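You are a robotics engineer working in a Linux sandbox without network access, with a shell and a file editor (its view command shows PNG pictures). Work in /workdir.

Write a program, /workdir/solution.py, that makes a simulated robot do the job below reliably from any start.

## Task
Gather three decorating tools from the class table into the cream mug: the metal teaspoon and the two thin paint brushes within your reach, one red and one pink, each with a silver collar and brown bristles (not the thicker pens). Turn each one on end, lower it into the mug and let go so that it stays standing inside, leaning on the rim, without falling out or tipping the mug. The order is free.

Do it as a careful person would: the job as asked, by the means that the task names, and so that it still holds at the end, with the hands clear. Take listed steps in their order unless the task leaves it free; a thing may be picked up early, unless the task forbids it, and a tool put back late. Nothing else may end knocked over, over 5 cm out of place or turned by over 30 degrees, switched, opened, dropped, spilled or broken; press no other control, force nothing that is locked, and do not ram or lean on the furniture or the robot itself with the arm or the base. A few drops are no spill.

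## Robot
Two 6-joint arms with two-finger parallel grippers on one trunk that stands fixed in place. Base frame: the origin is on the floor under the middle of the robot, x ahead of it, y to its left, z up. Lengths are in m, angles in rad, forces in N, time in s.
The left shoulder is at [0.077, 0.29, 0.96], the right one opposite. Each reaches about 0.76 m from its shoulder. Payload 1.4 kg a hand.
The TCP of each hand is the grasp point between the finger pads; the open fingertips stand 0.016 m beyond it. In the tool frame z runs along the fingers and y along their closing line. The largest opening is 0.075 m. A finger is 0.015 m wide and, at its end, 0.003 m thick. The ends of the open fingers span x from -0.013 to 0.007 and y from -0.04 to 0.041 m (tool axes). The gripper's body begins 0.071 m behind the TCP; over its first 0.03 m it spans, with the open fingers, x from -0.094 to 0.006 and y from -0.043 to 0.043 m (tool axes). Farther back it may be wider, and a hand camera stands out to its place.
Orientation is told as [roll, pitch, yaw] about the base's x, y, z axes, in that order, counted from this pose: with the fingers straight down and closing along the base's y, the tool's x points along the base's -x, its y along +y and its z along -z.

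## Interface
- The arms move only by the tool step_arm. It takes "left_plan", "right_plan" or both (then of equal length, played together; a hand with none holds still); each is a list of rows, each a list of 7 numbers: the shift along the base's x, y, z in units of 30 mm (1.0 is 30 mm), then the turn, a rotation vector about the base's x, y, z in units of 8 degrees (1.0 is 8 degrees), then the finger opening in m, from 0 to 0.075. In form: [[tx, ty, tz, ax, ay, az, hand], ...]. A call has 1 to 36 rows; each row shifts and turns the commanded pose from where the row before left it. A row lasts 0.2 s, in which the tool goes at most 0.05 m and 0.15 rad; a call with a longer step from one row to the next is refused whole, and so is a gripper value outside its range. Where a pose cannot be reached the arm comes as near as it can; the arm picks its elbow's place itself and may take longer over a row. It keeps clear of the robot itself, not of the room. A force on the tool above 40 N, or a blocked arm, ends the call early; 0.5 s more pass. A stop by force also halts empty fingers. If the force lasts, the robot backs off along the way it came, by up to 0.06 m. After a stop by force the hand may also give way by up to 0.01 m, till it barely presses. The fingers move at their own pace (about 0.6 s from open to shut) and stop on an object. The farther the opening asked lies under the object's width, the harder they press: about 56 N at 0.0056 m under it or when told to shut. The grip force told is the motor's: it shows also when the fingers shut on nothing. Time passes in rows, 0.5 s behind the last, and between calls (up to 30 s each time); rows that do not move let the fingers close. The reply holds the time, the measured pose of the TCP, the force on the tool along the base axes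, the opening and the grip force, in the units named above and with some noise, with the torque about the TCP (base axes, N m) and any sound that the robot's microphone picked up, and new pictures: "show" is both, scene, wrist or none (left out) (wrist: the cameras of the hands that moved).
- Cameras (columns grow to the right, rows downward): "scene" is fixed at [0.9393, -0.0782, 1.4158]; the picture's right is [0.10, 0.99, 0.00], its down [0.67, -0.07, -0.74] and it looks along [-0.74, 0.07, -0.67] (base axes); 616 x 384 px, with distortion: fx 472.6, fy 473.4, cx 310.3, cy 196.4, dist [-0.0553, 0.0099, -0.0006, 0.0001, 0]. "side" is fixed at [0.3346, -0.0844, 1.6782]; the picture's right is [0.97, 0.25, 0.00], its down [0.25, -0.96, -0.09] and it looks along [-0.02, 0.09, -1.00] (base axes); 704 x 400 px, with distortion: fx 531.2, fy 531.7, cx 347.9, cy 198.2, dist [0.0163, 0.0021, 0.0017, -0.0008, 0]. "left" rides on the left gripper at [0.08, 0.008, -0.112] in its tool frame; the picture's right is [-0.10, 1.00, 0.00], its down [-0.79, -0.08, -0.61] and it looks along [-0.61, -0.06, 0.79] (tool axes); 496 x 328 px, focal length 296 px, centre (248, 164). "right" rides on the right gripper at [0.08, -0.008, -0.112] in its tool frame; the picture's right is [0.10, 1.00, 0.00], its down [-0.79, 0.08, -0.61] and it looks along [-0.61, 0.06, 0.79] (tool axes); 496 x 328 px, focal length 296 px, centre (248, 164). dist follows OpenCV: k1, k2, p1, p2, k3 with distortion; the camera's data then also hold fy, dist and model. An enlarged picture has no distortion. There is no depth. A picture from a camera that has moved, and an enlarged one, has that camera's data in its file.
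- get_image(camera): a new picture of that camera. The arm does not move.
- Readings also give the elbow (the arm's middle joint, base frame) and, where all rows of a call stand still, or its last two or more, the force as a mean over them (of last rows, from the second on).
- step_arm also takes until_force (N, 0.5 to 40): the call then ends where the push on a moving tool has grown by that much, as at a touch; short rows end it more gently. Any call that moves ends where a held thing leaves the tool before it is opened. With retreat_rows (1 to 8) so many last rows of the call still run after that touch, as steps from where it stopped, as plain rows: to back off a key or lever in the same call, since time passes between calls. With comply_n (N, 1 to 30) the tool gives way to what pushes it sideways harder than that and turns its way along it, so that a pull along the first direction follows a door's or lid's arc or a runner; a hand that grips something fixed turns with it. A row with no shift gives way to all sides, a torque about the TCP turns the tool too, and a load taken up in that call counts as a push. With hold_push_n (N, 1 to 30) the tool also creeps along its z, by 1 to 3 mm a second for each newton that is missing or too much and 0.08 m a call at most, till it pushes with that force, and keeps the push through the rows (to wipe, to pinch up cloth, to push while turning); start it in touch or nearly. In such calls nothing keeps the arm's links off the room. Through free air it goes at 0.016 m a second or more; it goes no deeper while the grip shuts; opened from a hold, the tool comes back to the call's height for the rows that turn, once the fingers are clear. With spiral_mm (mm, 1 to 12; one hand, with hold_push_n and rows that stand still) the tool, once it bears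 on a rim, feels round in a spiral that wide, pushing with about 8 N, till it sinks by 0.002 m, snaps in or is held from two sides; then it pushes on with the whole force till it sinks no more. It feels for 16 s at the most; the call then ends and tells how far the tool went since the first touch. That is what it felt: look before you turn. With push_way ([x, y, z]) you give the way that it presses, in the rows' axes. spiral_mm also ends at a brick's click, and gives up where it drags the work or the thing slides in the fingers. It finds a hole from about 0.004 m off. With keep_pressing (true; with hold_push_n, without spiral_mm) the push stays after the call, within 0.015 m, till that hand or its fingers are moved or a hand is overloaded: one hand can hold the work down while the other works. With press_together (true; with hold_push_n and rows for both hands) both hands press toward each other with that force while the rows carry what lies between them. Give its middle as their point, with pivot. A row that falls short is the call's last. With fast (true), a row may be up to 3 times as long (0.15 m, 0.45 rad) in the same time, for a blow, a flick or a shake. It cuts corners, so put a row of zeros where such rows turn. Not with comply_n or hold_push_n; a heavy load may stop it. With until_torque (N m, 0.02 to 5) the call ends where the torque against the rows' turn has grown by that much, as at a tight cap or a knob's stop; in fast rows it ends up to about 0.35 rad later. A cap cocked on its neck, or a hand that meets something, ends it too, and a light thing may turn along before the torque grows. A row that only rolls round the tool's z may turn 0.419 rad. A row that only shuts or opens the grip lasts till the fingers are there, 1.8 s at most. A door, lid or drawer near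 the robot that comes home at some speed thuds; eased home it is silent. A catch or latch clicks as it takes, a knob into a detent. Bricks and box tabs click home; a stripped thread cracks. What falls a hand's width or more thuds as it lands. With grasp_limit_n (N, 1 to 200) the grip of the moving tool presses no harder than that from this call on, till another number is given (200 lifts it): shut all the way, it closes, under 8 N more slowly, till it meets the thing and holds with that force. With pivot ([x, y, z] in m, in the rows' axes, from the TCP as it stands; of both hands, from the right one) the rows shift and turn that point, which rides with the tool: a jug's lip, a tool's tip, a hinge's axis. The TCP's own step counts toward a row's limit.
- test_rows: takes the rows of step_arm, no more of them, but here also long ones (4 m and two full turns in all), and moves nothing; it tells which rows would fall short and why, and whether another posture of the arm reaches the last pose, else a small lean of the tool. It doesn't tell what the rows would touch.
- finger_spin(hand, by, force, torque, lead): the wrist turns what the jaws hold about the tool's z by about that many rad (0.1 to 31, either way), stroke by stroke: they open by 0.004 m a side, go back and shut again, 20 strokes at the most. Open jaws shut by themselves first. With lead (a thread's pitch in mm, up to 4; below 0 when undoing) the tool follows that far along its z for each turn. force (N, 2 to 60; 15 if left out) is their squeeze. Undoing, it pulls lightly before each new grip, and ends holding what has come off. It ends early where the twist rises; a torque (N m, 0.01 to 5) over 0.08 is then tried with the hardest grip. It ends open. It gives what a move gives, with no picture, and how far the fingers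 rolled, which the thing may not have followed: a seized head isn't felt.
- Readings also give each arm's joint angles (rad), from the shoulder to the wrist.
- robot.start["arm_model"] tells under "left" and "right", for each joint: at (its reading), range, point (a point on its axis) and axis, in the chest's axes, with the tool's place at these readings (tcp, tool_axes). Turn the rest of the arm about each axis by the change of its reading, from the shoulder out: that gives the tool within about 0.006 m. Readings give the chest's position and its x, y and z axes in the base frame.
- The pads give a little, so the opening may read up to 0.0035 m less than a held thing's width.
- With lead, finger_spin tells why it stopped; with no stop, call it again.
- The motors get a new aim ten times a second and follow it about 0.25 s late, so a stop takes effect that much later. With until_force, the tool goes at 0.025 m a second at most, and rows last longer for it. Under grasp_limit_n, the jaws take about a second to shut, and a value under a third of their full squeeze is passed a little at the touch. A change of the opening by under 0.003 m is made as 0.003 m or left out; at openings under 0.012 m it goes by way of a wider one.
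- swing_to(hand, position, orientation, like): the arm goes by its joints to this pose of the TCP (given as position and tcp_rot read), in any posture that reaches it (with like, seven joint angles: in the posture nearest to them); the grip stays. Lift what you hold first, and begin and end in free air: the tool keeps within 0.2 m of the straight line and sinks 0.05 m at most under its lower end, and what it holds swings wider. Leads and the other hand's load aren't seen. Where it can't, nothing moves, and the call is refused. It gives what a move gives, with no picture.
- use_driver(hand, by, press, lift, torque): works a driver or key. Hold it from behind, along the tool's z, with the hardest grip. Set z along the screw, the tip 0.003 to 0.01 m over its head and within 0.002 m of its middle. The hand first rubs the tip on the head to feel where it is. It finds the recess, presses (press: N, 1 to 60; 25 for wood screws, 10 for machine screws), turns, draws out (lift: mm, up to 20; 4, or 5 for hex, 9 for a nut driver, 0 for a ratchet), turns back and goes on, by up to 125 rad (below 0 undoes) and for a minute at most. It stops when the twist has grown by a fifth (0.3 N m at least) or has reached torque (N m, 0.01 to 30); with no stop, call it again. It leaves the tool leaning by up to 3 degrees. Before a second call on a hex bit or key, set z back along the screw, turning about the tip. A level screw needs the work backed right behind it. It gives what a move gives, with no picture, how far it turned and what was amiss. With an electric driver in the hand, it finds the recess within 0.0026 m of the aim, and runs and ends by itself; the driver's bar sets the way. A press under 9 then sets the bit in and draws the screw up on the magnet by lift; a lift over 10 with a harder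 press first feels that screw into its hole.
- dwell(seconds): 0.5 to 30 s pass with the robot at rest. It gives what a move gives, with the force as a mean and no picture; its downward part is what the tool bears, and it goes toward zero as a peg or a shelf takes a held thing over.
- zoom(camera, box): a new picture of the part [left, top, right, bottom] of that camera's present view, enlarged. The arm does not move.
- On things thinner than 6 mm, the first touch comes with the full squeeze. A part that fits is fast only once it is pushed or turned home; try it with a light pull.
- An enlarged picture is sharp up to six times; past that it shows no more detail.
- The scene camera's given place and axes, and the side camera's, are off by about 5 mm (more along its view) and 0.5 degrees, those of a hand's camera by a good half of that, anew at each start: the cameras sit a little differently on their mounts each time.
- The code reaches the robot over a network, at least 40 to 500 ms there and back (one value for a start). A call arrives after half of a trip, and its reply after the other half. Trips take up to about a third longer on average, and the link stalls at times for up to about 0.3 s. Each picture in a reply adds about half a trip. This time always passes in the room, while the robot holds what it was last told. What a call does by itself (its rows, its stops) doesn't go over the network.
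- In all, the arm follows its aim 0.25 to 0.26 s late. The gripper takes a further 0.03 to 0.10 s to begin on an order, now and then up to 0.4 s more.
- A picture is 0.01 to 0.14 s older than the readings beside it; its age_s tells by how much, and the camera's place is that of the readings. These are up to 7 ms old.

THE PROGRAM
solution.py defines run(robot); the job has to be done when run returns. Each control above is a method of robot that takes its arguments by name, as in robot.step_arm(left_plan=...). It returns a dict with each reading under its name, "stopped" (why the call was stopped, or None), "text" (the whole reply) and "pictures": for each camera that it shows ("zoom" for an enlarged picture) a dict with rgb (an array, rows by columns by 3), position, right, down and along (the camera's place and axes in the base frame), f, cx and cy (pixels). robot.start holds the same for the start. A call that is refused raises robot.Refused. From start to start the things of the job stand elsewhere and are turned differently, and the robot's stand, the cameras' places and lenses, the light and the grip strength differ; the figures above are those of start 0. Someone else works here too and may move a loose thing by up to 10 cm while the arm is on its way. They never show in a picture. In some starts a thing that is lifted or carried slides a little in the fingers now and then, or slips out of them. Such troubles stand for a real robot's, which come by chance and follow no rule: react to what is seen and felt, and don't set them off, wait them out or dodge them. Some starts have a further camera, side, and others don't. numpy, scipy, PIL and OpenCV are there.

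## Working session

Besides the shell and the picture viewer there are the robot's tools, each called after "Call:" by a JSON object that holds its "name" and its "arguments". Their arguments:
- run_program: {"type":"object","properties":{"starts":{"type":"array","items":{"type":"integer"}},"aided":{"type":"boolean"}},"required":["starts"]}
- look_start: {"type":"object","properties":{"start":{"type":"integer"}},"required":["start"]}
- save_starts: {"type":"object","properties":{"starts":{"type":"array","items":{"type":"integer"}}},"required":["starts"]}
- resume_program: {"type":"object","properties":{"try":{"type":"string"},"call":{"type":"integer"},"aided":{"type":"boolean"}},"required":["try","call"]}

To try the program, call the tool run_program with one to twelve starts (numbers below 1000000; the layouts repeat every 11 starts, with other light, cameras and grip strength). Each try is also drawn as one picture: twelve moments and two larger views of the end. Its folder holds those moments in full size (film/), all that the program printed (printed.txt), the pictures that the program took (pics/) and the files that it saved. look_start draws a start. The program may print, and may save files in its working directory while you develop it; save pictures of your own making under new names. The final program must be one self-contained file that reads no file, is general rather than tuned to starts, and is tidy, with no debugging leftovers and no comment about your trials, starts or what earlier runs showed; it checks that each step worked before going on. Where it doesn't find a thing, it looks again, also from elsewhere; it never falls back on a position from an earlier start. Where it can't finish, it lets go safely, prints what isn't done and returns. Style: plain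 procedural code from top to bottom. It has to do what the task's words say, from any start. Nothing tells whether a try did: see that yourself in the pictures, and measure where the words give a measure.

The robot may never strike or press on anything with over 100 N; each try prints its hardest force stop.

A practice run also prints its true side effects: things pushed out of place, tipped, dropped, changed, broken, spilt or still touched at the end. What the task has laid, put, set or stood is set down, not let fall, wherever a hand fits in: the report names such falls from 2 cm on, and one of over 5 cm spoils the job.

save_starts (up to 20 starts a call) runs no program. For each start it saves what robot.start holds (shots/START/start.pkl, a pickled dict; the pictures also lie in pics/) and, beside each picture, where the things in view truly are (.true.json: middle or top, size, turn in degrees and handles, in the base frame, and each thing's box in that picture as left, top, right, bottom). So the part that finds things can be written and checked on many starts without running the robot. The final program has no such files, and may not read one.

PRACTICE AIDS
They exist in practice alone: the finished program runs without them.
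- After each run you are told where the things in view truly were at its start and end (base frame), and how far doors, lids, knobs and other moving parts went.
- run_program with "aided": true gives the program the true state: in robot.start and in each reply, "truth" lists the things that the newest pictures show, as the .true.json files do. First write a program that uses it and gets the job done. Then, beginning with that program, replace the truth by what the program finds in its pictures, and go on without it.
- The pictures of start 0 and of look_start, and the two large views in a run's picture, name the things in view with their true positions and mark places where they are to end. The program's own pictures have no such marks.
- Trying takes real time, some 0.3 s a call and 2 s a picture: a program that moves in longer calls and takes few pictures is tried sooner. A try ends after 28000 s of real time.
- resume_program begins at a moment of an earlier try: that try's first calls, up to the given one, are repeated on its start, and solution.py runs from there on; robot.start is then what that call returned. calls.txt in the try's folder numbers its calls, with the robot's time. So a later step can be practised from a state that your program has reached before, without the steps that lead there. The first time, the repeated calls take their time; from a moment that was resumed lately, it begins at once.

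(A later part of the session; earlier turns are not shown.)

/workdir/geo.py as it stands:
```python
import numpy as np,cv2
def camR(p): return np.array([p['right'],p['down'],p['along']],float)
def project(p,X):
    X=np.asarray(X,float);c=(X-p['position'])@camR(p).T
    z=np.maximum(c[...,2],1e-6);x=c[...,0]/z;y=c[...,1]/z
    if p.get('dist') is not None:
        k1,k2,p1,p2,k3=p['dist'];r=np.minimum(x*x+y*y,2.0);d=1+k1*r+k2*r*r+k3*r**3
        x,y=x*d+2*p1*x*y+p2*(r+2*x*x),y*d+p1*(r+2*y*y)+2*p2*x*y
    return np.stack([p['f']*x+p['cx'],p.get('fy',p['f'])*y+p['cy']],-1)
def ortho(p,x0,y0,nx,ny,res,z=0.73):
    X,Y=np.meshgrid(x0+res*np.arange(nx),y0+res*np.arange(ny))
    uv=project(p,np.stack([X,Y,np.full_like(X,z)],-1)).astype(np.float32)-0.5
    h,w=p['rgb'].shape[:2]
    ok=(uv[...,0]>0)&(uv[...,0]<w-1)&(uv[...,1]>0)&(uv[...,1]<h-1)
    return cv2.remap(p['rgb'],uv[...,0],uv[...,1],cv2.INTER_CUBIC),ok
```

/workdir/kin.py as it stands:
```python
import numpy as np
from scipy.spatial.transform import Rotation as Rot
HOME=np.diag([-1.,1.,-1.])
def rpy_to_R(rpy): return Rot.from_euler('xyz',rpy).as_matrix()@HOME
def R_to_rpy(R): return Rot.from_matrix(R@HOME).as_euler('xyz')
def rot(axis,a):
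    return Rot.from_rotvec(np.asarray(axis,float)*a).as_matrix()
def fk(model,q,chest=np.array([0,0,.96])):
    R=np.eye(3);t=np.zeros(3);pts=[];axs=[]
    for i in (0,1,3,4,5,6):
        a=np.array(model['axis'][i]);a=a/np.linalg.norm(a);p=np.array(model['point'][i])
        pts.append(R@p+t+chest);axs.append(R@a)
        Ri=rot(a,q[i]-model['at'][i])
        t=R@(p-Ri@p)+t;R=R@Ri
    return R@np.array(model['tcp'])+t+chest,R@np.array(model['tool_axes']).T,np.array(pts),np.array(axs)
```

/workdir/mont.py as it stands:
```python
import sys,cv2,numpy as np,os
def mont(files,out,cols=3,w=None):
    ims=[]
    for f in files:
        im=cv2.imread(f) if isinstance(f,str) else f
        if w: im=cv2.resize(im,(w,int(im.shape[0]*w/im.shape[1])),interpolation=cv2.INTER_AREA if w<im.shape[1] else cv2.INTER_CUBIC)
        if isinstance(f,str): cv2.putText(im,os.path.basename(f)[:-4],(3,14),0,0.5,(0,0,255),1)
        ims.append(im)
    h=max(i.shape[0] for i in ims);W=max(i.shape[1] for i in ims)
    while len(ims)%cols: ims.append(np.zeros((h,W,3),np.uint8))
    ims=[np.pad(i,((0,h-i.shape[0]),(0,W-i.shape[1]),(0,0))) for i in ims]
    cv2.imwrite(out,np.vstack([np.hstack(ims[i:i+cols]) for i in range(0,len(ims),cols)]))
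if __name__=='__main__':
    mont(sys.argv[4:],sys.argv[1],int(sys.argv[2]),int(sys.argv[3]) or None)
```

```bash
cd /workdir; cat > t1.py <<'E'
import pickle,numpy as np,sys
from geo import *; from kin import *
np.set_printoptions(precision=3,suppress=True,linewidth=200)
for run in ['runs/003_start0','runs/003_start10']:
    log=pickle.load(open(run+'/log.pkl','rb'))
    for t,r in log:
        if 'left_position' in r: last=r
        if t=='img':
            hand=list(r['pictures'])[0];p=r['pictures'][hand]
            if hand=='right': continue
            P=np.array(last[hand+'_position']);R=rpy_to_R(last[hand+'_tcp_rot'])
            Pf,Rf,_,_=fk(log[0][1]['arm_model'][hand],last[hand+'_joint angles'])
            print(last['time'],P,last[hand+'_tcp_rot'],R.T@(p['position']-P),R.T@p['along'],last[hand+'_ft_force'],(Pf-P)*1000,last['stopped'],p['age_s'])
print([r['text'] for t,r in log if t=='swing'][6])
E
python3 t1.py
```

```text
7.9 [0.484 0.152 0.911] [0.006, -0.232, -0.503] [ 0.081  0.008 -0.111] [-0.61  -0.062  0.79 ] [-2.1, -0.4, -1.2] [ 0.026  0.222 -0.187] None 0.042
10.9 [0.45  0.16  0.927] [0.005, -0.146, 1.567] [ 0.079  0.008 -0.111] [-0.609 -0.058  0.791] [9.2, -2.1, 0.4] [ 0.376  0.147 -0.252] None 0.026
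13.1 [0.461 0.106 0.942] [0.0, -0.204, -0.085] [ 0.08   0.008 -0.11 ] [-0.61 -0.06  0.79] [-3.8, 2.7, -1.1] [-0.1   -0.025 -0.197] None 0.047
19.9 [0.452 0.064 0.903] [0.011, -0.042, -1.894] [ 0.08   0.007 -0.111] [-0.61 -0.06  0.79] [-8.1, 6.8, -1.5] [-0.101  0.344 -0.491] None 0.022
21.9 [ 0.473 -0.006  0.902] [0.087, -0.202, -1.242] [ 0.078  0.009 -0.112] [-0.627 -0.051  0.778] [-11.1, 9.1, -5.3] [ 0.101 -0.391  0.011] None 0.019
24.2 [0.476 0.023 0.911] [0.049, 0.016, -2.48] [ 0.079  0.006 -0.103] [-0.616 -0.086  0.783] [9.0, -7.5, -0.2] [ 0.054  0.43  -0.145] None 0.041
25.7 [0.449 0.021 0.914] [0.028, 0.131, -2.171] [ 0.08   0.008 -0.111] [-0.61 -0.06  0.79] [-6.3, 7.4, -2.4] [ 0.578 -0.023  0.179] None 0.04
28.7 [ 0.437 -0.103  0.905] [0.234, 0.843, -2.414] [ 0.08   0.007 -0.107] [-0.609 -0.067  0.79 ] [-2.6, 8.6, -0.8] [ 0.004  0.185 -0.309] None 0.024
31.4 [0.456 0.055 0.905] [-0.012, 0.255, -2.41] [ 0.082  0.009 -0.116] [-0.609 -0.046  0.792] [5.3, -5.5, 0.8] [ 0.191  0.241 -0.272] None 0.027
33.9 [0.46  0.037 0.916] [-0.047, 0.08, 0.9] [ 0.079  0.008 -0.111] [-0.607 -0.059  0.792] [-7.2, 4.0, -3.9] [ 0.093 -0.086  0.089] None 0.037
36.5 [0.46  0.053 0.909] [-0.008, -0.077, -2.072] [ 0.08   0.008 -0.111] [-0.61  -0.059  0.79 ] [-5.6, 4.3, -2.8] [-0.236  0.485 -0.481] None 0.046
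40.2 [0.453 0.194 0.895] [-0.005, 0.014, -0.726] [ 0.081  0.008 -0.111] [-0.605 -0.061  0.794] [9.5, -2.3, 1.1] [-0.305  0.178  0.003] None 0.029
42.1 [0.477 0.209 0.908] [-0.024, 0.845, 1.337] [ 0.079  0.008 -0.112] [-0.609 -0.061  0.791] [-7.1, -2.4, 0.5] [ 0.065  0.109 -0.016] None 0.043
43.8 [0.59  0.128 0.952] [-0.181, 0.433, 1.503] [ 0.082  0.008 -0.114] [-0.605 -0.083  0.792] [-8.0, 0.4, -3.6] [ 0.411  0.631 -0.288] None 0.046
6.3 [0.487 0.151 0.913] [0.004, -0.237, -0.508] [ 0.08   0.008 -0.111] [-0.611 -0.061  0.79 ] [-9.4, 3.2, -2.6] [ 0.061 -0.05   0.485] None 0.035
9.0 [0.45  0.161 0.927] [0.009, -0.148, 1.567] [ 0.08   0.007 -0.111] [-0.61  -0.061  0.79 ] [-2.0, -0.3, -0.9] [ 0.117  0.264 -0.118] None 0.025
10.9 [0.462 0.107 0.941] [0.0, -0.204, -0.084] [ 0.08   0.008 -0.111] [-0.612 -0.062  0.788] [-6.3, 3.8, -2.5] [ 0.265 -0.065  0.102] None 0.023
16.7 [0.453 0.065 0.903] [0.016, -0.04, -1.894] [ 0.079  0.008 -0.11 ] [-0.61  -0.063  0.79 ] [4.4, -2.6, 1.5] [-0.453  0.357 -0.489] None 0.05
18.5 [ 0.468 -0.003  0.903] [0.071, -0.178, -1.232] [ 0.08   0.009 -0.113] [-0.623 -0.053  0.78 ] [-2.2, 3.0, -1.7] [0.458 0.601 0.143] None 0.042
20.4 [0.463 0.034 0.909] [-0.026, 0.0, -2.484] [ 0.08   0.008 -0.105] [-0.611 -0.072  0.788] [4.5, -3.4, 2.2] [-0.158  0.312 -0.462] None 0.026
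21.8 [0.446 0.024 0.915] [0.009, 0.134, -2.171] [ 0.08   0.008 -0.111] [-0.608 -0.06   0.791] [-7.4, 7.1, -2.3] [-0.024  0.039  0.121] None 0.02
24.5 [ 0.435 -0.098  0.903] [0.171, 0.854, -2.462] [ 0.081  0.007 -0.108] [-0.609 -0.062  0.791] [-1.9, 3.1, -1.8] [ 0.442  0.404 -0.443] None 0.02
27.0 [0.455 0.054 0.907] [-0.014, 0.248, -2.407] [ 0.081  0.008 -0.112] [-0.608 -0.054  0.792] [6.8, -7.1, 1.0] [-0.4   -0.356 -0.222] None 0.046
29.3 [0.453 0.041 0.919] [-0.012, 0.087, 0.906] [ 0.079  0.008 -0.111] [-0.609 -0.062  0.791] [-7.9, 3.6, -2.2] [-0.254 -0.208  0.363] None 0.041
31.7 [0.459 0.055 0.908] [-0.016, -0.075, -2.067] [ 0.08   0.008 -0.111] [-0.609 -0.06   0.791] [10.4, -6.6, 1.3] [-0.412  0.146 -0.286] None 0.031
34.8 [0.454 0.194 0.895] [-0.005, 0.014, -0.724] [ 0.08   0.008 -0.11 ] [-0.609 -0.061  0.79 ] [11.0, -2.5, 1.3] [ 0.227 -0.11   0.054] None 0.022
36.6 [0.477 0.208 0.908] [-0.016, 0.843, 1.349] [ 0.079  0.007 -0.112] [-0.609 -0.06   0.79 ] [-3.3, 0.1, 0.1] [0.228 0.06  0.44 ] None 0.049
38.1 [0.582 0.128 0.946] [-0.133, 0.434, 1.517] [ 0.08   0.006 -0.112] [-0.605 -0.085  0.792] [-11.8, 0.8, -4.5] [0.154 0.29  0.126] None 0.023
time: 18.5
left_position: [0.4675, -0.0027, 0.9032]
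left_tcp_rot: [0.071, -0.178, -1.232]
left_ft_force: [-2.2, 3.0, -1.7]
left_wrist_torque: [-0.55, -0.61, -0.04]
left_opening: 0.075
left_grasp_force: 0.1
left_joint angles: [0.672, 1.105, 0.0, 0.431, 1.415, 1.538, -0.55]
left_elbow: [0.26, 0.1411, 1.0791]
right_position: [0.1996, -0.5004, 0.9976]
right_tcp_rot: [-0.005, 0.009, -0.801]
right_ft_force: [0.0, -0.7, -1.6]
right_wrist_torque: [-0.05, 0.05, 0.01]
right_opening: 0.075
right_grasp_force: 0.1
right_joint angles: [-0.934, 0.068, 0.0, 1.688, 1.395, 1.578, -0.133]
right_elbow: [0.0829, -0.3309, 1.2227]
chest position: [0.0001, -0.0004, 0.9599]
chest axes: [[1.0, 0.0, -0.0002], [0.0, 1.0, 0.0001], [0.0002, -0.0001, 1.0]]
```

```bash
cd /workdir; cat > solution.py <<'E'
import numpy as np, pickle, time
def run(robot):
    def show(tag,r):
        print(tag,r['time'],r['left_position'],r['left_tcp_rot'],np.degrees(r['left_joint angles']).round(1),r['left_ft_force'],r['left_wrist_torque'],r['stopped'])
    robot.swing_to(hand='right',position=[0.2,-0.5,1.0],orientation=[0,0,-0.8])
    rng=np.random.default_rng(1)
    n=0
    for k in range(80):
        p=[rng.uniform(0.42,0.62),rng.uniform(-0.1,0.22),rng.uniform(0.89,0.95)]
        o=[rng.uniform(-0.3,0.3)*0,rng.uniform(-0.4,0.9),rng.uniform(-2.6,2.6)]
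        try:
            r=robot.swing_to(hand='left',position=p,orientation=o)
        except robot.Refused as e: continue
        n+=1
        if n in (5,6,8,14):
            print('aim',np.round(p,3),np.round(o,3)); show('swing',r)
            for i in range(4): show('dwell',robot.dwell(seconds=0.5))
            show('zero',robot.step_arm(left_plan=[[0,0,0,0,0,0,0.075]]))
            for i in range(2): show('dwell',robot.dwell(seconds=0.5))
        if n>=14: break
E
```

```text
(no output)
```

Call:
{"name": "run_program", "arguments": {"starts": [0], "aided": true}}

```text
start 0: the program ran to its end; ended at 68 s after 108 calls; force stops 0; side effects: none; picture: runs/004_start0/film.png
truly, at the start (base frame, m): paint brush middle [0.29, 0.136, 0.733], turned 59.0 degrees; desk mug top [0.428, -0.025, 0.739], turned 20.0 degrees; paint brush middle [0.397, 0.128, 0.733], turned 47.0 degrees; teaspoon middle [0.532, -0.138, 0.739], turned 7.0 degrees; mug middle [0.445, -0.019, 0.779], turned 20.0 degrees; dusting pouch middle [0.335, 0.353, 0.78], turned 125.0 degrees; fluted pastry cutter middle [0.391, 0.312, 0.748], turned 45.0 degrees; large round pastry cutter middle [0.469, 0.266, 0.745], turned 45.0 degrees; cornflour pot middle [0.335, 0.353, 0.749], turned 45.0 degrees; work mat middle [0.537, -0.066, 0.731], turned 45.0 degrees; white paper sheet middle [0.142, 0.323, 0.73], its own corners [[0.17, 0.166, 0.73], [0.3, 0.304, 0.73], [0.115, 0.48, 0.73], [-0.015, 0.342, 0.73]], 100% lying open; dusting pouch middle [0.617, 0.152, 0.774], turned 85.0 degrees; glass ramekin middle [0.557, 0.303, 0.749], turned 45.0 degrees; buttercream tub lid middle [0.467, 0.424, 0.772], turned 145.0 degrees; plain cupcake middle [0.257, 0.462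, 0.763], turned -68.0 degrees; cornflour pot middle [0.617, 0.152, 0.749], turned 45.0 degrees
truly, at the end (base frame, m): paint brush middle [0.29, 0.136, 0.733], turned 59.0 degrees; desk mug top [0.428, -0.025, 0.739], turned 20.0 degrees; paint brush middle [0.397, 0.128, 0.733], turned 47.0 degrees; teaspoon middle [0.532, -0.138, 0.739], turned 7.0 degrees; dusting pouch middle [0.617, 0.152, 0.774], turned 85.0 degrees; cornflour pot middle [0.617, 0.152, 0.749], turned 45.0 degrees; wooden rolling pin middle [0.629, 0.022, 0.743], turned 125.0 degrees; yellow fondant bag middle [0.718, 0.055, 0.74], turned 47.0 degrees; glass ramekin middle [0.705, 0.262, 0.749], turned 45.0 degrees; glass ramekin middle [0.557, 0.303, 0.749], turned 45.0 degrees; large round pastry cutter middle [0.469, 0.266, 0.745], turned 45.0 degrees; mug middle [0.445, -0.019, 0.779], turned 20.0 degrees; work mat middle [0.537, -0.066, 0.731], turned 45.0 degrees; fluted pastry cutter middle [0.391, 0.312, 0.748], turned 45.0 degrees; crumpled cling film middle [0.557, 0.403, 0.74], turned 65.0 degrees; ring photo prop middle [0.693, 0.362, 0.732], turned 17.0 degrees
8.7   50.6    0.    48.4   81.9   90.2 -103.4] [9.2, -6.5, 1.6] [-0.02, 0.06, 0.02] None
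aim [ 0.433 -0.083  0.903] [-0.     0.879 -2.586]
swing 38.5 [0.4353, -0.0982, 0.8992] [0.174, 0.854, -2.461] [ 63.2  76.    0.   22.4  80.4 139.7 -82.9] [-0.5, 1.2, -3.5] [-0.73, -0.21, 0.04] None
dwell 39.7 [0.4377, -0.0962, 0.8989] [0.175, 0.853, -2.454] [ 62.8  76.    0.   22.3  80.4 139.7 -82.9] [-2.3, 6.7, -2.0] [-0.76, -0.3, 0.06] None
dwell 40.9 [0.4377, -0.0962, 0.8989] [0.176, 0.853, -2.454] [ 62.8  76.    0.   22.3  80.4 139.7 -82.9] [-1.4, 6.8, -2.2] [-0.75, -0.31, 0.02] None
dwell 42.1 [0.4377, -0.0962, 0.899] [0.176, 0.853, -2.452] [ 62.8  76.    0.   22.3  80.4 139.7 -82.9] [-2.1, 7.4, -1.5] [-0.74, -0.3, 0.01] None
dwell 43.3 [0.4378, -0.0962, 0.8991] [0.176, 0.853, -2.452] [ 62.8  76.1   0.   22.3  80.4 139.7 -82.9] [-1.5, 6.8, -1.1] [-0.74, -0.3, 0.07] None
zero 44.2 [0.4378, -0.0962, 0.8991] [0.176, 0.853, -2.452] [ 62.8  76.1   0.   22.3  80.4 139.7 -82.9] [-2.6, 5.4, -1.6] [-0.75, -0.3, 0.03] None
dwell 45.5 [0.4379, -0.0963, 0.8992] [0.178, 0.854, -2.452] [ 62.8  76.1   0.   22.2  80.4 139.7 -82.9] [-1.7, 6.2, -0.8] [-0.72, -0.35, 0.01] None
dwell 46.7 [0.4379, -0.0963, 0.8993] [0.178, 0.854, -2.452] [ 62.8  76.1   0.   22.2  80.4 139.7 -82.9] [-1.7, 5.7, -0.3] [-0.73, -0.28, 0.03] None
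aim [0.562 0.131 0.938] [-0.     0.415  1.575]
swing 60.0 [0.5907, 0.1279, 0.9576] [-0.197, 0.435, 1.496] [ 6.9 60.5  0.  27.5 78.4 66.2 98. ] [-15.1, 0.9, -4.7] [-0.12, -1.05, -0.07] None
dwell 61.2 [0.6116, 0.1244, 0.9565] [-0.3, 0.438, 1.45] [ 7.  61.6  0.  27.  72.6 66.1 98. ] [-16.9, 0.1, -8.1] [-0.23, -1.85, 0.01] None
dwell 62.4 [0.6119, 0.1243, 0.9569] [-0.302, 0.438, 1.45] [ 7.  61.6  0.  26.9 72.5 66.2 98. ] [-16.4, -0.1, -7.2] [-0.26, -1.82, -0.02] None
dwell 63.6 [0.6066, 0.1249, 0.9446] [-0.258, 0.437, 1.468] [ 7.  61.6  0.  29.1 72.5 66.2 98. ] [-35.7, 1.9, -15.4] [-0.26, -1.85, -0.04] None
dwell 64.8 [0.6066, 0.1249, 0.9445] [-0.258, 0.437, 1.468] [ 7.  61.6  0.  29.1 72.5 66.2 98. ] [-34.9, 2.0, -14.5] [-0.27, -1.89, -0.04] None
zero 65.7 [0.6066, 0.1249, 0.9444] [-0.258, 0.437, 1.468] [ 7.  61.6  0.  29.1 72.5 66.2 98. ] [-36.5, 2.5, -14.1] [-0.25, -1.85, -0.02] None
dwell 67.0 [0.6066, 0.1249, 0.9443] [-0.258, 0.437, 1.468] [ 7.  61.6  0.  29.1 72.5 66.2 98. ] [-34.8, 1.7, -14.7] [-0.26, -1.89, -0.02] None
dwell 68.1 [0.6066, 0.1249, 0.9441] [-0.258, 0.437, 1.468] [ 7.  61.6  0.  29.1 72.5 66.2 98. ] [-36.5, 1.5, -15.0] [-0.25, -1.82, -0.04] None
```

```bash
cd /workdir; cat $(ls -d runs/* | tail -1)/printed.txt
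```

```text
aim [0.444 0.015 0.896] [ 0.    -0.062 -1.225]
swing 16.5 [0.472, -0.0065, 0.9011] [0.084, -0.2, -1.239] [ 38.5  62.5   0.   26.8  78.4  87.9 -31.7] [-10.8, 8.7, -4.1] [-0.64, -0.79, -0.11] None
dwell 17.7 [0.4836, -0.0157, 0.9012] [0.117, -0.249, -1.248] [ 38.6  62.5   0.   27.1  74.7  87.9 -31.8] [-12.2, 9.4, -6.9] [-0.96, -1.15, -0.01] None
dwell 18.9 [0.4819, -0.0142, 0.898] [0.11, -0.241, -1.246] [ 38.6  62.8   0.   27.2  75.   87.9 -31.8] [-9.3, 7.8, -5.7] [-0.93, -1.15, 0.03] None
dwell 20.1 [0.482, -0.0143, 0.898] [0.11, -0.241, -1.246] [ 38.6  62.9   0.   27.2  75.   87.9 -31.8] [-9.7, 7.9, -6.0] [-0.91, -1.16, -0.01] None
dwell 21.3 [0.482, -0.0144, 0.898] [0.11, -0.241, -1.246] [ 38.6  62.9   0.   27.1  75.   87.9 -31.8] [-8.5, 7.1, -6.4] [-0.9, -1.14, -0.03] None
zero 22.2 [0.482, -0.0144, 0.8981] [0.11, -0.241, -1.246] [ 38.6  62.9   0.   27.1  75.   87.9 -31.8] [-8.5, 7.2, -5.6] [-0.9, -1.1, -0.04] None
dwell 23.4 [0.4821, -0.0145, 0.8981] [0.11, -0.241, -1.246] [ 38.6  62.9   0.   27.1  75.   87.9 -31.8] [-8.8, 7.8, -5.9] [-0.94, -1.13, -0.03] None
dwell 24.6 [0.4821, -0.0145, 0.8981] [0.11, -0.241, -1.246] [ 38.6  62.9   0.   27.1  75.   87.9 -31.8] [-8.9, 6.7, -5.6] [-0.94, -1.11, 0.0] None
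aim [0.463 0.033 0.918] [ 0.     0.012 -2.488]
swing 26.4 [0.4741, 0.0237, 0.9107] [0.044, 0.014, -2.482] [  38.7   50.5    0.    48.2   78.7   90.2 -103.5] [9.5, -6.2, -0.3] [-0.27, -0.26, 0.07] None
dwell 27.6 [0.4649, 0.031, 0.9097] [-0.007, 0.002, -2.482] [  38.7   50.7    0.    47.9   81.8   90.2 -103.4] [9.9, -7.8, 1.0] [-0.02, 0.05, 0.02] None
dwell 28.8 [0.463, 0.0323, 0.9079] [-0.016, 0.0, -2.482] [  38.7   50.7    0.    48.3   81.9   90.2 -103.4] [8.9, -8.2, 1.7] [0.01, 0.04, 0.02] None
dwell 30.0 [0.463, 0.0323, 0.9079] [-0.016, 0.0, -2.482] [  38.7   50.7    0.    48.3   81.9   90.2 -103.4] [8.6, -7.2, 1.9] [0.0, 0.06, 0.02] None
dwell 31.2 [0.4629, 0.0324, 0.908] [-0.016, 0.0, -2.482] [  38.7   50.7    0.    48.3   81.9   90.2 -103.4] [9.0, -7.2, 1.5] [0.0, 0.06, 0.06] None
zero 32.1 [0.4629, 0.0324, 0.908] [-0.016, 0.0, -2.482] [  38.7   50.6    0.    48.4   81.9   90.2 -103.4] [8.9, -7.0, 0.9] [0.0, 0.08, 0.04] None
dwell 33.3 [0.4629, 0.0324, 0.9081] [-0.016, 0.0, -2.482] [  38.7   50.6    0.    48.4   81.9   90.2 -103.4] [7.9, -6.8, 1.7] [-0.02, 0.07, 0.03] None
dwell 34.5 [0.4628, 0.0324, 0.9081] [-0.016, 0.0, -2.482] [  38.7   50.6    0.    48.4   81.9   90.2 -103.4] [9.2, -6.5, 1.6] [-0.02, 0.06, 0.02] None
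aim [ 0.433 -0.083  0.903] [-0.     0.879 -2.586]
swing 38.5 [0.4353, -0.0982, 0.8992] [0.174, 0.854, -2.461] [ 63.2  76.    0.   22.4  80.4 139.7 -82.9] [-0.5, 1.2, -3.5] [-0.73, -0.21, 0.04] None
dwell 39.7 [0.4377, -0.0962, 0.8989] [0.175, 0.853, -2.454] [ 62.8  76.    0.   22.3  80.4 139.7 -82.9] [-2.3, 6.7, -2.0] [-0.76, -0.3, 0.06] None
dwell 40.9 [0.4377, -0.0962, 0.8989] [0.176, 0.853, -2.454] [ 62.8  76.    0.   22.3  80.4 139.7 -82.9] [-1.4, 6.8, -2.2] [-0.75, -0.31, 0.02] None
dwell 42.1 [0.4377, -0.0962, 0.899] [0.176, 0.853, -2.452] [ 62.8  76.    0.   22.3  80.4 139.7 -82.9] [-2.1, 7.4, -1.5] [-0.74, -0.3, 0.01] None
dwell 43.3 [0.4378, -0.0962, 0.8991] [0.176, 0.853, -2.452] [ 62.8  76.1   0.   22.3  80.4 139.7 -82.9] [-1.5, 6.8, -1.1] [-0.74, -0.3, 0.07] None
zero 44.2 [0.4378, -0.0962, 0.8991] [0.176, 0.853, -2.452] [ 62.8  76.1   0.   22.3  80.4 139.7 -82.9] [-2.6, 5.4, -1.6] [-0.75, -0.3, 0.03] None
dwell 45.5 [0.4379, -0.0963, 0.8992] [0.178, 0.854, -2.452] [ 62.8  76.1   0.   22.2  80.4 139.7 -82.9] [-1.7, 6.2, -0.8] [-0.72, -0.35, 0.01] None
dwell 46.7 [0.4379, -0.0963, 0.8993] [0.178, 0.854, -2.452] [ 62.8  76.1   0.   22.2  80.4 139.7 -82.9] [-1.7, 5.7, -0.3] [-0.73, -0.28, 0.03] None
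aim [0.562 0.131 0.938] [-0.     0.415  1.575]
swing 60.0 [0.5907, 0.1279, 0.9576] [-0.197, 0.435, 1.496] [ 6.9 60.5  0.  27.5 78.4 66.2 98. ] [-15.1, 0.9, -4.7] [-0.12, -1.05, -0.07] None
dwell 61.2 [0.6116, 0.1244, 0.9565] [-0.3, 0.438, 1.45] [ 7.  61.6  0.  27.  72.6 66.1 98. ] [-16.9, 0.1, -8.1] [-0.23, -1.85, 0.01] None
dwell 62.4 [0.6119, 0.1243, 0.9569] [-0.302, 0.438, 1.45] [ 7.  61.6  0.  26.9 72.5 66.2 98. ] [-16.4, -0.1, -7.2] [-0.26, -1.82, -0.02] None
dwell 63.6 [0.6066, 0.1249, 0.9446] [-0.258, 0.437, 1.468] [ 7.  61.6  0.  29.1 72.5 66.2 98. ] [-35.7, 1.9, -15.4] [-0.26, -1.85, -0.04] None
dwell 64.8 [0.6066, 0.1249, 0.9445] [-0.258, 0.437, 1.468] [ 7.  61.6  0.  29.1 72.5 66.2 98. ] [-34.9, 2.0, -14.5] [-0.27, -1.89, -0.04] None
zero 65.7 [0.6066, 0.1249, 0.9444] [-0.258, 0.437, 1.468] [ 7.  61.6  0.  29.1 72.5 66.2 98. ] [-36.5, 2.5, -14.1] [-0.25, -1.85, -0.02] None
dwell 67.0 [0.6066, 0.1249, 0.9443] [-0.258, 0.437, 1.468] [ 7.  61.6  0.  29.1 72.5 66.2 98. ] [-34.8, 1.7, -14.7] [-0.26, -1.89, -0.02] None
dwell 68.1 [0.6066, 0.1249, 0.9441] [-0.258, 0.437, 1.468] [ 7.  61.6  0.  29.1 72.5 66.2 98. ] [-36.5, 1.5, -15.0] [-0.25, -1.82, -0.04] None
```

```bash
cd /workdir; cat > fit.py <<'E'
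import pickle,numpy as np
from kin import *
from scipy.optimize import least_squares
np.set_printoptions(precision=1,suppress=True,linewidth=200)
D=pickle.load(open('v/err.pkl','rb'))
J=[0,1,3,4,5,6]
def pred(x,d,mode):
    P,R,pts,ax=fk(d['model'],d['q'])
    com=P+R@np.array([-0.03,0,-0.11])
    g=np.array([0,0,-1.])
    tau=np.array([ax[i]@np.cross(com-pts[i],g) for i in range(6)])
    dq=x[:6].copy()
    if mode>=1: dq=dq+x[12:18]*tau/0.1
    if mode>=2: dq=dq+x[18:24]*np.tanh(tau/0.01)
    w=(dq[:,None]*ax).sum(0)+R@x[6:9]
    t=sum(dq[i]*np.cross(ax[i],d['cam']-pts[i]) for i in range(6))+R@x[9:12]
    return np.r_[w+x[24:27],t+x[27:30]+np.cross(x[24:27],d['cam']-[0.5,0,0.73])]
for run in sorted({d['run'] for d in D}):
  for hand in('left','right'):
    S=[d for d in D if d['run']==run and d['hand']==hand and d['n']>=35 and np.abs(d['x'][5])<0.0155 and not(d['q'][3]<0.55)]
    for mode in(0,1,2):
        pri=np.r_[[0.05]*6,[0.005]*3,[0.003]*3,[0.01]*6,[0.01]*6,[0.005]*3,[0.006]*3]
        f=lambda x:np.r_[np.concatenate([(pred(x,d,mode)-d['x'])/np.r_[[0.005]*3,[0.0015]*3] for d in S]),x/pri]
        r=least_squares(f,np.zeros(30),loss='soft_l1');x=r.x
        E=np.array([pred(x,d,mode)-d['x'] for d in S])
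        print(run,hand,len(S),mode,'dq',np.degrees(x[:6]),'sag',np.degrees(x[12:18]),'bl',np.degrees(x[18:24]),'mount',np.degrees(x[6:9]),x[9:12]*1e3,'res deg',np.degrees(E[:,:3].std(0)),'mm',E[:,3:].std(0)*1e3)
E
python3 fit.py
```

```text
runs/003_start0 left 9 0 dq [ 0.1  0.8 -1.7  5.   2.8  0.4] sag [0. 0. 0. 0. 0. 0.] bl [-0.  0. -0. -0. -0.  0.] mount [-0.   0.1  0. ] [ 6.1 -1.8 -2.5] res deg [0.2 0.2 0.2] mm [0.9 1.1 1.2]
runs/003_start0 left 9 1 dq [ 0.2  0.9 -1.7  4.8  2.8  0.5] sag [-0.  -0.   0.1  0.4  0.  -0. ] bl [-0. -0. -0.  0.  0. -0.] mount [-0.   0.1  0. ] [ 6.1 -1.7 -2.5] res deg [0.2 0.2 0.2] mm [0.8 1.1 1.1]
runs/003_start0 left 9 2 dq [ 0.2  1.  -1.3  4.8  2.8  0.5] sag [-0.  -0.  -0.1  0.   0.  -0. ] bl [-0.   0.  -0.   0.2 -0.  -0. ] mount [0.  0.1 0. ] [ 6.1 -1.7 -2.2] res deg [0.2 0.2 0.2] mm [0.8 1.1 1.1]
runs/003_start0 right 11 0 dq [ 0.2 -1.7  0.5  3.4  1.4 -1.6] sag [-0. -0. -0. -0. -0.  0.] bl [-0. -0.  0.  0.  0.  0.] mount [-0.3 -0.3  0. ] [ 1.2 -1.4 -2. ] res deg [0.4 0.5 0.4] mm [1.8 4.  2.4]
runs/003_start0 right 11 1 dq [ 0.2 -2.5  0.2  3.6  1.5 -1.6] sag [-0.   0.1  0.1  0.3 -0.8 -0. ] bl [ 0.  0. -0. -0. -0. -0.] mount [-0.3 -0.4  0. ] [ 1.  -1.4 -2. ] res deg [0.3 0.5 0.4] mm [1.8 4.  2.2]
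runs/003_start0 right 11 2 dq [ 0.3 -2.4  0.3  3.8  1.5 -1.6] sag [-0.   0.1 -0.   0.  -0.4 -0. ] bl [-0.  -0.1  0.   0.3 -0.2 -0. ] mount [-0.3 -0.4  0. ] [ 1.1 -1.4 -2. ] res deg [0.3 0.5 0.4] mm [1.7 4.  2.3]
runs/003_start10 left 9 0 dq [-0.1  0.9 -1.4  3.3  1.3 -2.4] sag [ 0.  0.  0.  0. -0. -0.] bl [ 0. -0.  0. -0. -0. -0.] mount [ 0.1 -0.1  0. ] [ 1.5 -0.7  1.2] res deg [0.2 0.1 0.2] mm [0.5 1.4 1. ]
runs/003_start10 left 9 1 dq [ 0.   1.7 -1.1  3.1  1.3 -2.3] sag [-0.  -0.2 -0.   0.5 -0.1  0. ] bl [-0. -0.  0. -0.  0. -0.] mount [ 0.1 -0.1  0. ] [ 1.5 -0.6  1.3] res deg [0.2 0.1 0.2] mm [0.5 1.4 0.8]
runs/003_start10 left 9 2 dq [-0.   1.8 -0.9  3.2  1.3 -2.3] sag [-0.  -0.2 -0.2  0.1 -0.2  0. ] bl [-0.   0.1 -0.   0.2  0.1  0. ] mount [ 0.2 -0.1  0. ] [ 1.5 -0.6  1.5] res deg [0.2 0.1 0.2] mm [0.6 1.4 0.7]
runs/003_start10 right 14 0 dq [ 0.4 -0.3  0.1 -0.2  0.9  1.2] sag [ 0. -0.  0.  0.  0. -0.] bl [ 0. -0.  0. -0.  0.  0.] mount [ 0.1  0.3 -0. ] [ 0.4  1.3 -1.2] res deg [0.2 0.2 0.1] mm [1.2 1.2 0.9]
runs/003_start10 right 14 1 dq [ 0.4 -0.5  0.1 -0.1  0.9  1.2] sag [ 0.   0.1 -0.   0.6  0.  -0. ] bl [ 0.  0. -0.  0.  0.  0.] mount [ 0.1  0.3 -0. ] [ 0.4  1.2 -1.2] res deg [0.2 0.1 0.1] mm [1.2 1.2 0.8]
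runs/003_start10 right 14 2 dq [ 0.4 -0.5  0.4 -0.1  0.9  1.3] sag [ 0.   0.1 -0.2  0.1 -0.1 -0. ] bl [-0.  -0.   0.   0.3  0.1 -0. ] mount [ 0.1  0.3 -0. ] [ 0.5  1.1 -1.2] res deg [0.2 0.1 0.1] mm [1.2 1.3 0.8]
runs/003_start3 left 6 0 dq [-0.8 -0.1  0.1 -0.1 -1.5 -1.1] sag [ 0.  0. -0.  0. -0.  0.] bl [-0. -0.  0.  0. -0. -0.] mount [-0.  0. -0.] [1.5 2.7 1.9] res deg [0.3 0.2 0.1] mm [0.8 0.8 0.8]
runs/003_start3 left 6 1 dq [-0.8 -1.5 -0.5 -0.2 -1.5 -1.1] sag [-0.   0.3  0.3  0.1  0.1 -0. ] bl [-0.  0. -0. -0. -0.  0.] mount [-0.1  0.  -0. ] [1.5 2.8 1.7] res deg [0.2 0.2 0.1] mm [0.7 0.8 0.4]
runs/003_start3 left 6 2 dq [-0.8 -1.5 -0.6 -0.1 -1.5 -1.2] sag [-0.   0.3  0.3  0.2  0.  -0. ] bl [-0.  -0.1 -0.  -0.   0.1 -0. ] mount [-0.1  0.1 -0. ] [1.6 2.8 1.7] res deg [0.2 0.1 0.1] mm [0.7 0.8 0.4]
runs/003_start3 right 10 0 dq [ 0.5  0.4 -0.7  0.8  1.7  3. ] sag [-0.  0.  0.  0.  0.  0.] bl [ 0. -0.  0.  0.  0. -0.] mount [-0.1 -0.1 -0. ] [0.4 1.2 1.9] res deg [0.2 0.3 0.1] mm [1.7 1.4 1.6]
runs/003_start3 right 10 1 dq [ 0.4 -0.5 -0.6  0.8  1.6  3. ] sag [-0.   0.2 -0.   0.1 -0.  -0. ] bl [-0.  0. -0. -0.  0.  0.] mount [-0.  -0.1 -0. ] [0.4 1.3 1.8] res deg [0.2 0.3 0.1] mm [1.7 1.3 1.5]
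runs/003_start3 right 10 2 dq [ 0.5 -0.4 -0.5  0.9  1.6  3. ] sag [-0.   0.2 -0.1 -0.1 -0.1 -0. ] bl [ 0.  -0.  -0.   0.2  0.1 -0. ] mount [-0. -0. -0.] [0.5 1.3 1.9] res deg [0.1 0.3 0.1] mm [1.7 1.3 1.4]
```

```bash
cd /workdir
cat >> kin.py <<'E'
def ik(P,R,side):
    """batch closed form; returns q(N,6) deg, nan if out of reach"""
    W=P+R@np.array([-0.0444,0,-0.1662])
    d=W-np.array([0.06,0.3*side,0.96])
    az=np.arctan2(d[...,1],d[...,0]);e=np.stack([np.cos(az),np.sin(az),0*az],-1);n=np.stack([-np.sin(az),np.cos(az),0*az],-1)
    z=R[...,2];q5=np.arccos(np.clip((z*n).sum(-1),-1,1))
    phi=np.arctan2((z*e).sum(-1),z[...,2])%(2*np.pi)
    r=np.hypot(d[...,0],d[...,1])-0.02-0.074*np.sin(phi);h=d[...,2]-0.074*np.cos(phi)
    a,b=0.264,0.2522;D=np.hypot(r,h)
    with np.errstate(invalid='ignore'):
        el=np.arccos((D*D-a*a-b*b)/(2*a*b))
    q2=np.arctan2(r,h)-np.arctan2(b*np.sin(el),a+b*np.cos(el));q3=el+0.2402;q4=phi-q2-q3
    q6=np.arctan2(-(R[...,0]*n).sum(-1),(R[...,1]*n).sum(-1))
    return np.degrees(np.stack([az,q2,q3,q4,q5,q6],-1))
E
cat > t2.py <<'E'
import pickle,numpy as np,json,glob
from kin import *
np.set_printoptions(precision=1,suppress=True,linewidth=220)
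D=pickle.load(open('v/err.pkl','rb'))
for d in D[::12]:
    print(d['hand'],np.degrees(d['q'][[0,1,3,4,5,6]]),ik(d['P'],rpy_to_R(d['rpy']),1 if d['hand']=='left' else -1))
def pose(yaw,pitch): return rpy_to_R([0,np.radians(pitch),np.radians(yaw)])
def ok(q): return (q[2]>25)&(abs(q[3])<76)&(abs(q[4]-90)<75)&(abs(q[5])<108)&(q[1]<110)
G=np.array([-0.003,0,0.0125])
# release: forward dir f=yaw+180, pitch=+beta
for side,mug in((1,(0.43,-0.025)),(1,(0.52,-0.11)),(1,(0.38,-0.19)),(1,(0.345,-0.035)),(-1,(0.43,-0.025)),(-1,(0.52,-0.11)),(-1,(0.38,-0.19)),(-1,(0.53,0.02))):
    print('side',side,'mug',mug,'   f=-180..165')
    for beta in(30,45,60,75):
        s=''
        for f in range(-180,180,15):
            R=pose(f+180,beta)
            s+='#' if all(ok(ik(np.array([*mug,z])-R@G,R,side)) for z in(0.85,0.91,0.975)) else '.'
        print('   beta',beta,s)
for side,p in((1,(0.25,0.1)),(1,(0.4,0.13)),(1,(0.6,0.05)),(1,(0.64,0.2)),(1,(0.58,0.33)),(-1,(0.7,-0.14)),(-1,(0.52,-0.14)),(-1,(0.4,-0.15))):
    print('pick side',side,p,'u=-180..165')
    for th in(0,15,30):
        s=''
        for f in range(-180,180,15):
            R=pose(f,-th)
            s+='#' if all(ok(ik(np.array([*p,z])-R@G,R,side)) for z in(0.733,0.80)) else '.'
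        print('   theta %2d'%th,s)
E
python3 t2.py
cat > lay.py <<'E'
import json,glob,numpy as np,cv2
from mont import mont
ims=[]
for s in range(11):
    T={}
    for f in glob.glob(f'shots/{s}/pics/*.true.json')+glob.glob(f'shots/{s+11}/pics/*.true.json'):
        for t in json.load(open(f))['things']:
            if 'centre' in t and 'size' in t: T[(t['name'],tuple(np.round(t['centre'],2)))]=t
    im=np.full((600,450,3),255,np.uint8);P=lambda x,y:(int((x-0.05)*600),int((0.55-y)*600))
    for t in T.values():
        a=np.radians(t['yaw']);u=np.array([np.cos(a),np.sin(a)]);v=np.array([-u[1],u[0]]);c=np.array(t['centre'][:2]);sz=t['size']
        pts=np.array([P(*(c+i*u*sz[0]/2+j*v*sz[1]/2)) for i,j in((1,1),(1,-1),(-1,-1),(-1,1))])
        col=(0,0,255) if t['name'] in('paint brush','teaspoon') else (0,150,0) if t['name']=='mug' else (100,100,100)
        cv2.polylines(im,[pts],True,col,1)
        if col[2]==255: cv2.circle(im,P(*(c+u*sz[0]/2)),4,col,-1)
        else: cv2.putText(im,'%d'%round((t['foot_top_z'][1]-0.73)*1000),P(*c),0,0.4,(200,0,0))
    for y in(0.3,-0.3): cv2.circle(im,P(0.06,y),6,(0,0,0),-1)
    cv2.putText(im,str(s),(5,20),0,0.7,(0,0,0),2);cv2.rectangle(im,(0,0),(449,599),(0,0,0))
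    ims.append(im)
mont(ims,'v/a.png',4)
E
python3 lay.py
```

```text
left [19.4 38.6 67.8 60.4 88.2 -9.1] [-19.5  38.8  67.5  60.6  91.8  -9.1]
left [ 6.9 60.9 27.9 78.4 66.3 98.1] [ -6.9  61.2  27.4  78.7 113.7  98. ]
right [ -1.4  53.2  57.4  58.4  51.  106.2] [  -1.4   53.2   57.6   58.3   51.  -106.2]
left [26.4 51.5 45.3 83.8 85.1 78.3] [-26.4  51.6  45.2  83.8  94.9  78.3]
right [ 32.4  43.6  84.9  50.9 138.8 -90.9] [ 32.4  43.6  85.   50.7 138.8  90.9]
left [ 63.1  76.9  19.7  82.3 139.6 -83. ] [-63.2  78.4  16.6  84.   40.4 -82.8]
right [ 21.5  38.3  64.8  77.   77.6 -85.7] [21.6 38.4 64.7 77.1 77.5 85.8]
side 1 mug (0.43, -0.025)    f=-180..165
   beta 30 .....#..................
   beta 45 .....#..................
   beta 60 .....#........#.........
   beta 75 .....#........#.........
side 1 mug (0.52, -0.11)    f=-180..165
   beta 30 ........................
   beta 45 ........................
   beta 60 ........................
   beta 75 ........................
side 1 mug (0.38, -0.19)    f=-180..165
   beta 30 ........................
   beta 45 ........................
   beta 60 ........................
   beta 75 ........................
side 1 mug (0.345, -0.035)    f=-180..165
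   beta 30 ....#........#..........
   beta 45 ....#........#..........
   beta 60 ....#........#..........
   beta 75 ....#........#..........
side -1 mug (0.43, -0.025)    f=-180..165
   beta 30 ..........#........#....
   beta 45 ..........#........#....
   beta 60 ..........#........#....
   beta 75 ..........#........#....
side -1 mug (0.52, -0.11)    f=-180..165
   beta 30 ........................
   beta 45 .........#........#.....
   beta 60 .........#........#.....
   beta 75 .........#........#.....
side -1 mug (0.38, -0.19)    f=-180..165
   beta 30 ........##.......##.....
   beta 45 .........#.......##.....
   beta 60 .........#.......##.....
   beta 75 .........#.......#......
side -1 mug (0.53, 0.02)    f=-180..165
   beta 30 ........................
   beta 45 ........................
   beta 60 ..........#.............
   beta 75 ........................
pick side 1 (0.25, 0.1) u=-180..165
   theta  0 ..###############.......
   theta 15 ..##############........
   theta 30 ...#############........
pick side 1 (0.4, 0.13) u=-180..165
   theta  0 ...###############......
   theta 15 ....##############......
   theta 30 ....#############.......
pick side 1 (0.6, 0.05) u=-180..165
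   theta  0 ........................
   theta 15 ........................
   theta 30 ........######..........
pick side 1 (0.64, 0.2) u=-180..165
   theta  0 ........................
   theta 15 ........................
   theta 30 .........######.........
pick side 1 (0.58, 0.33) u=-180..165
   theta  0 .....#.............#....
   theta 15 .......###########......
   theta 30 .......###########......
pick side -1 (0.7, -0.14) u=-180..165
   theta  0 ........................
   theta 15 ........................
   theta 30 ........................
pick side -1 (0.52, -0.14) u=-180..165
   theta  0 ......#####......####...
   theta 15 .......##############...
   theta 30 .......#############....
pick side -1 (0.4, -0.15) u=-180..165
   theta  0 ......################..
   theta 15 .......##############...
   theta 30 ........#############...
```

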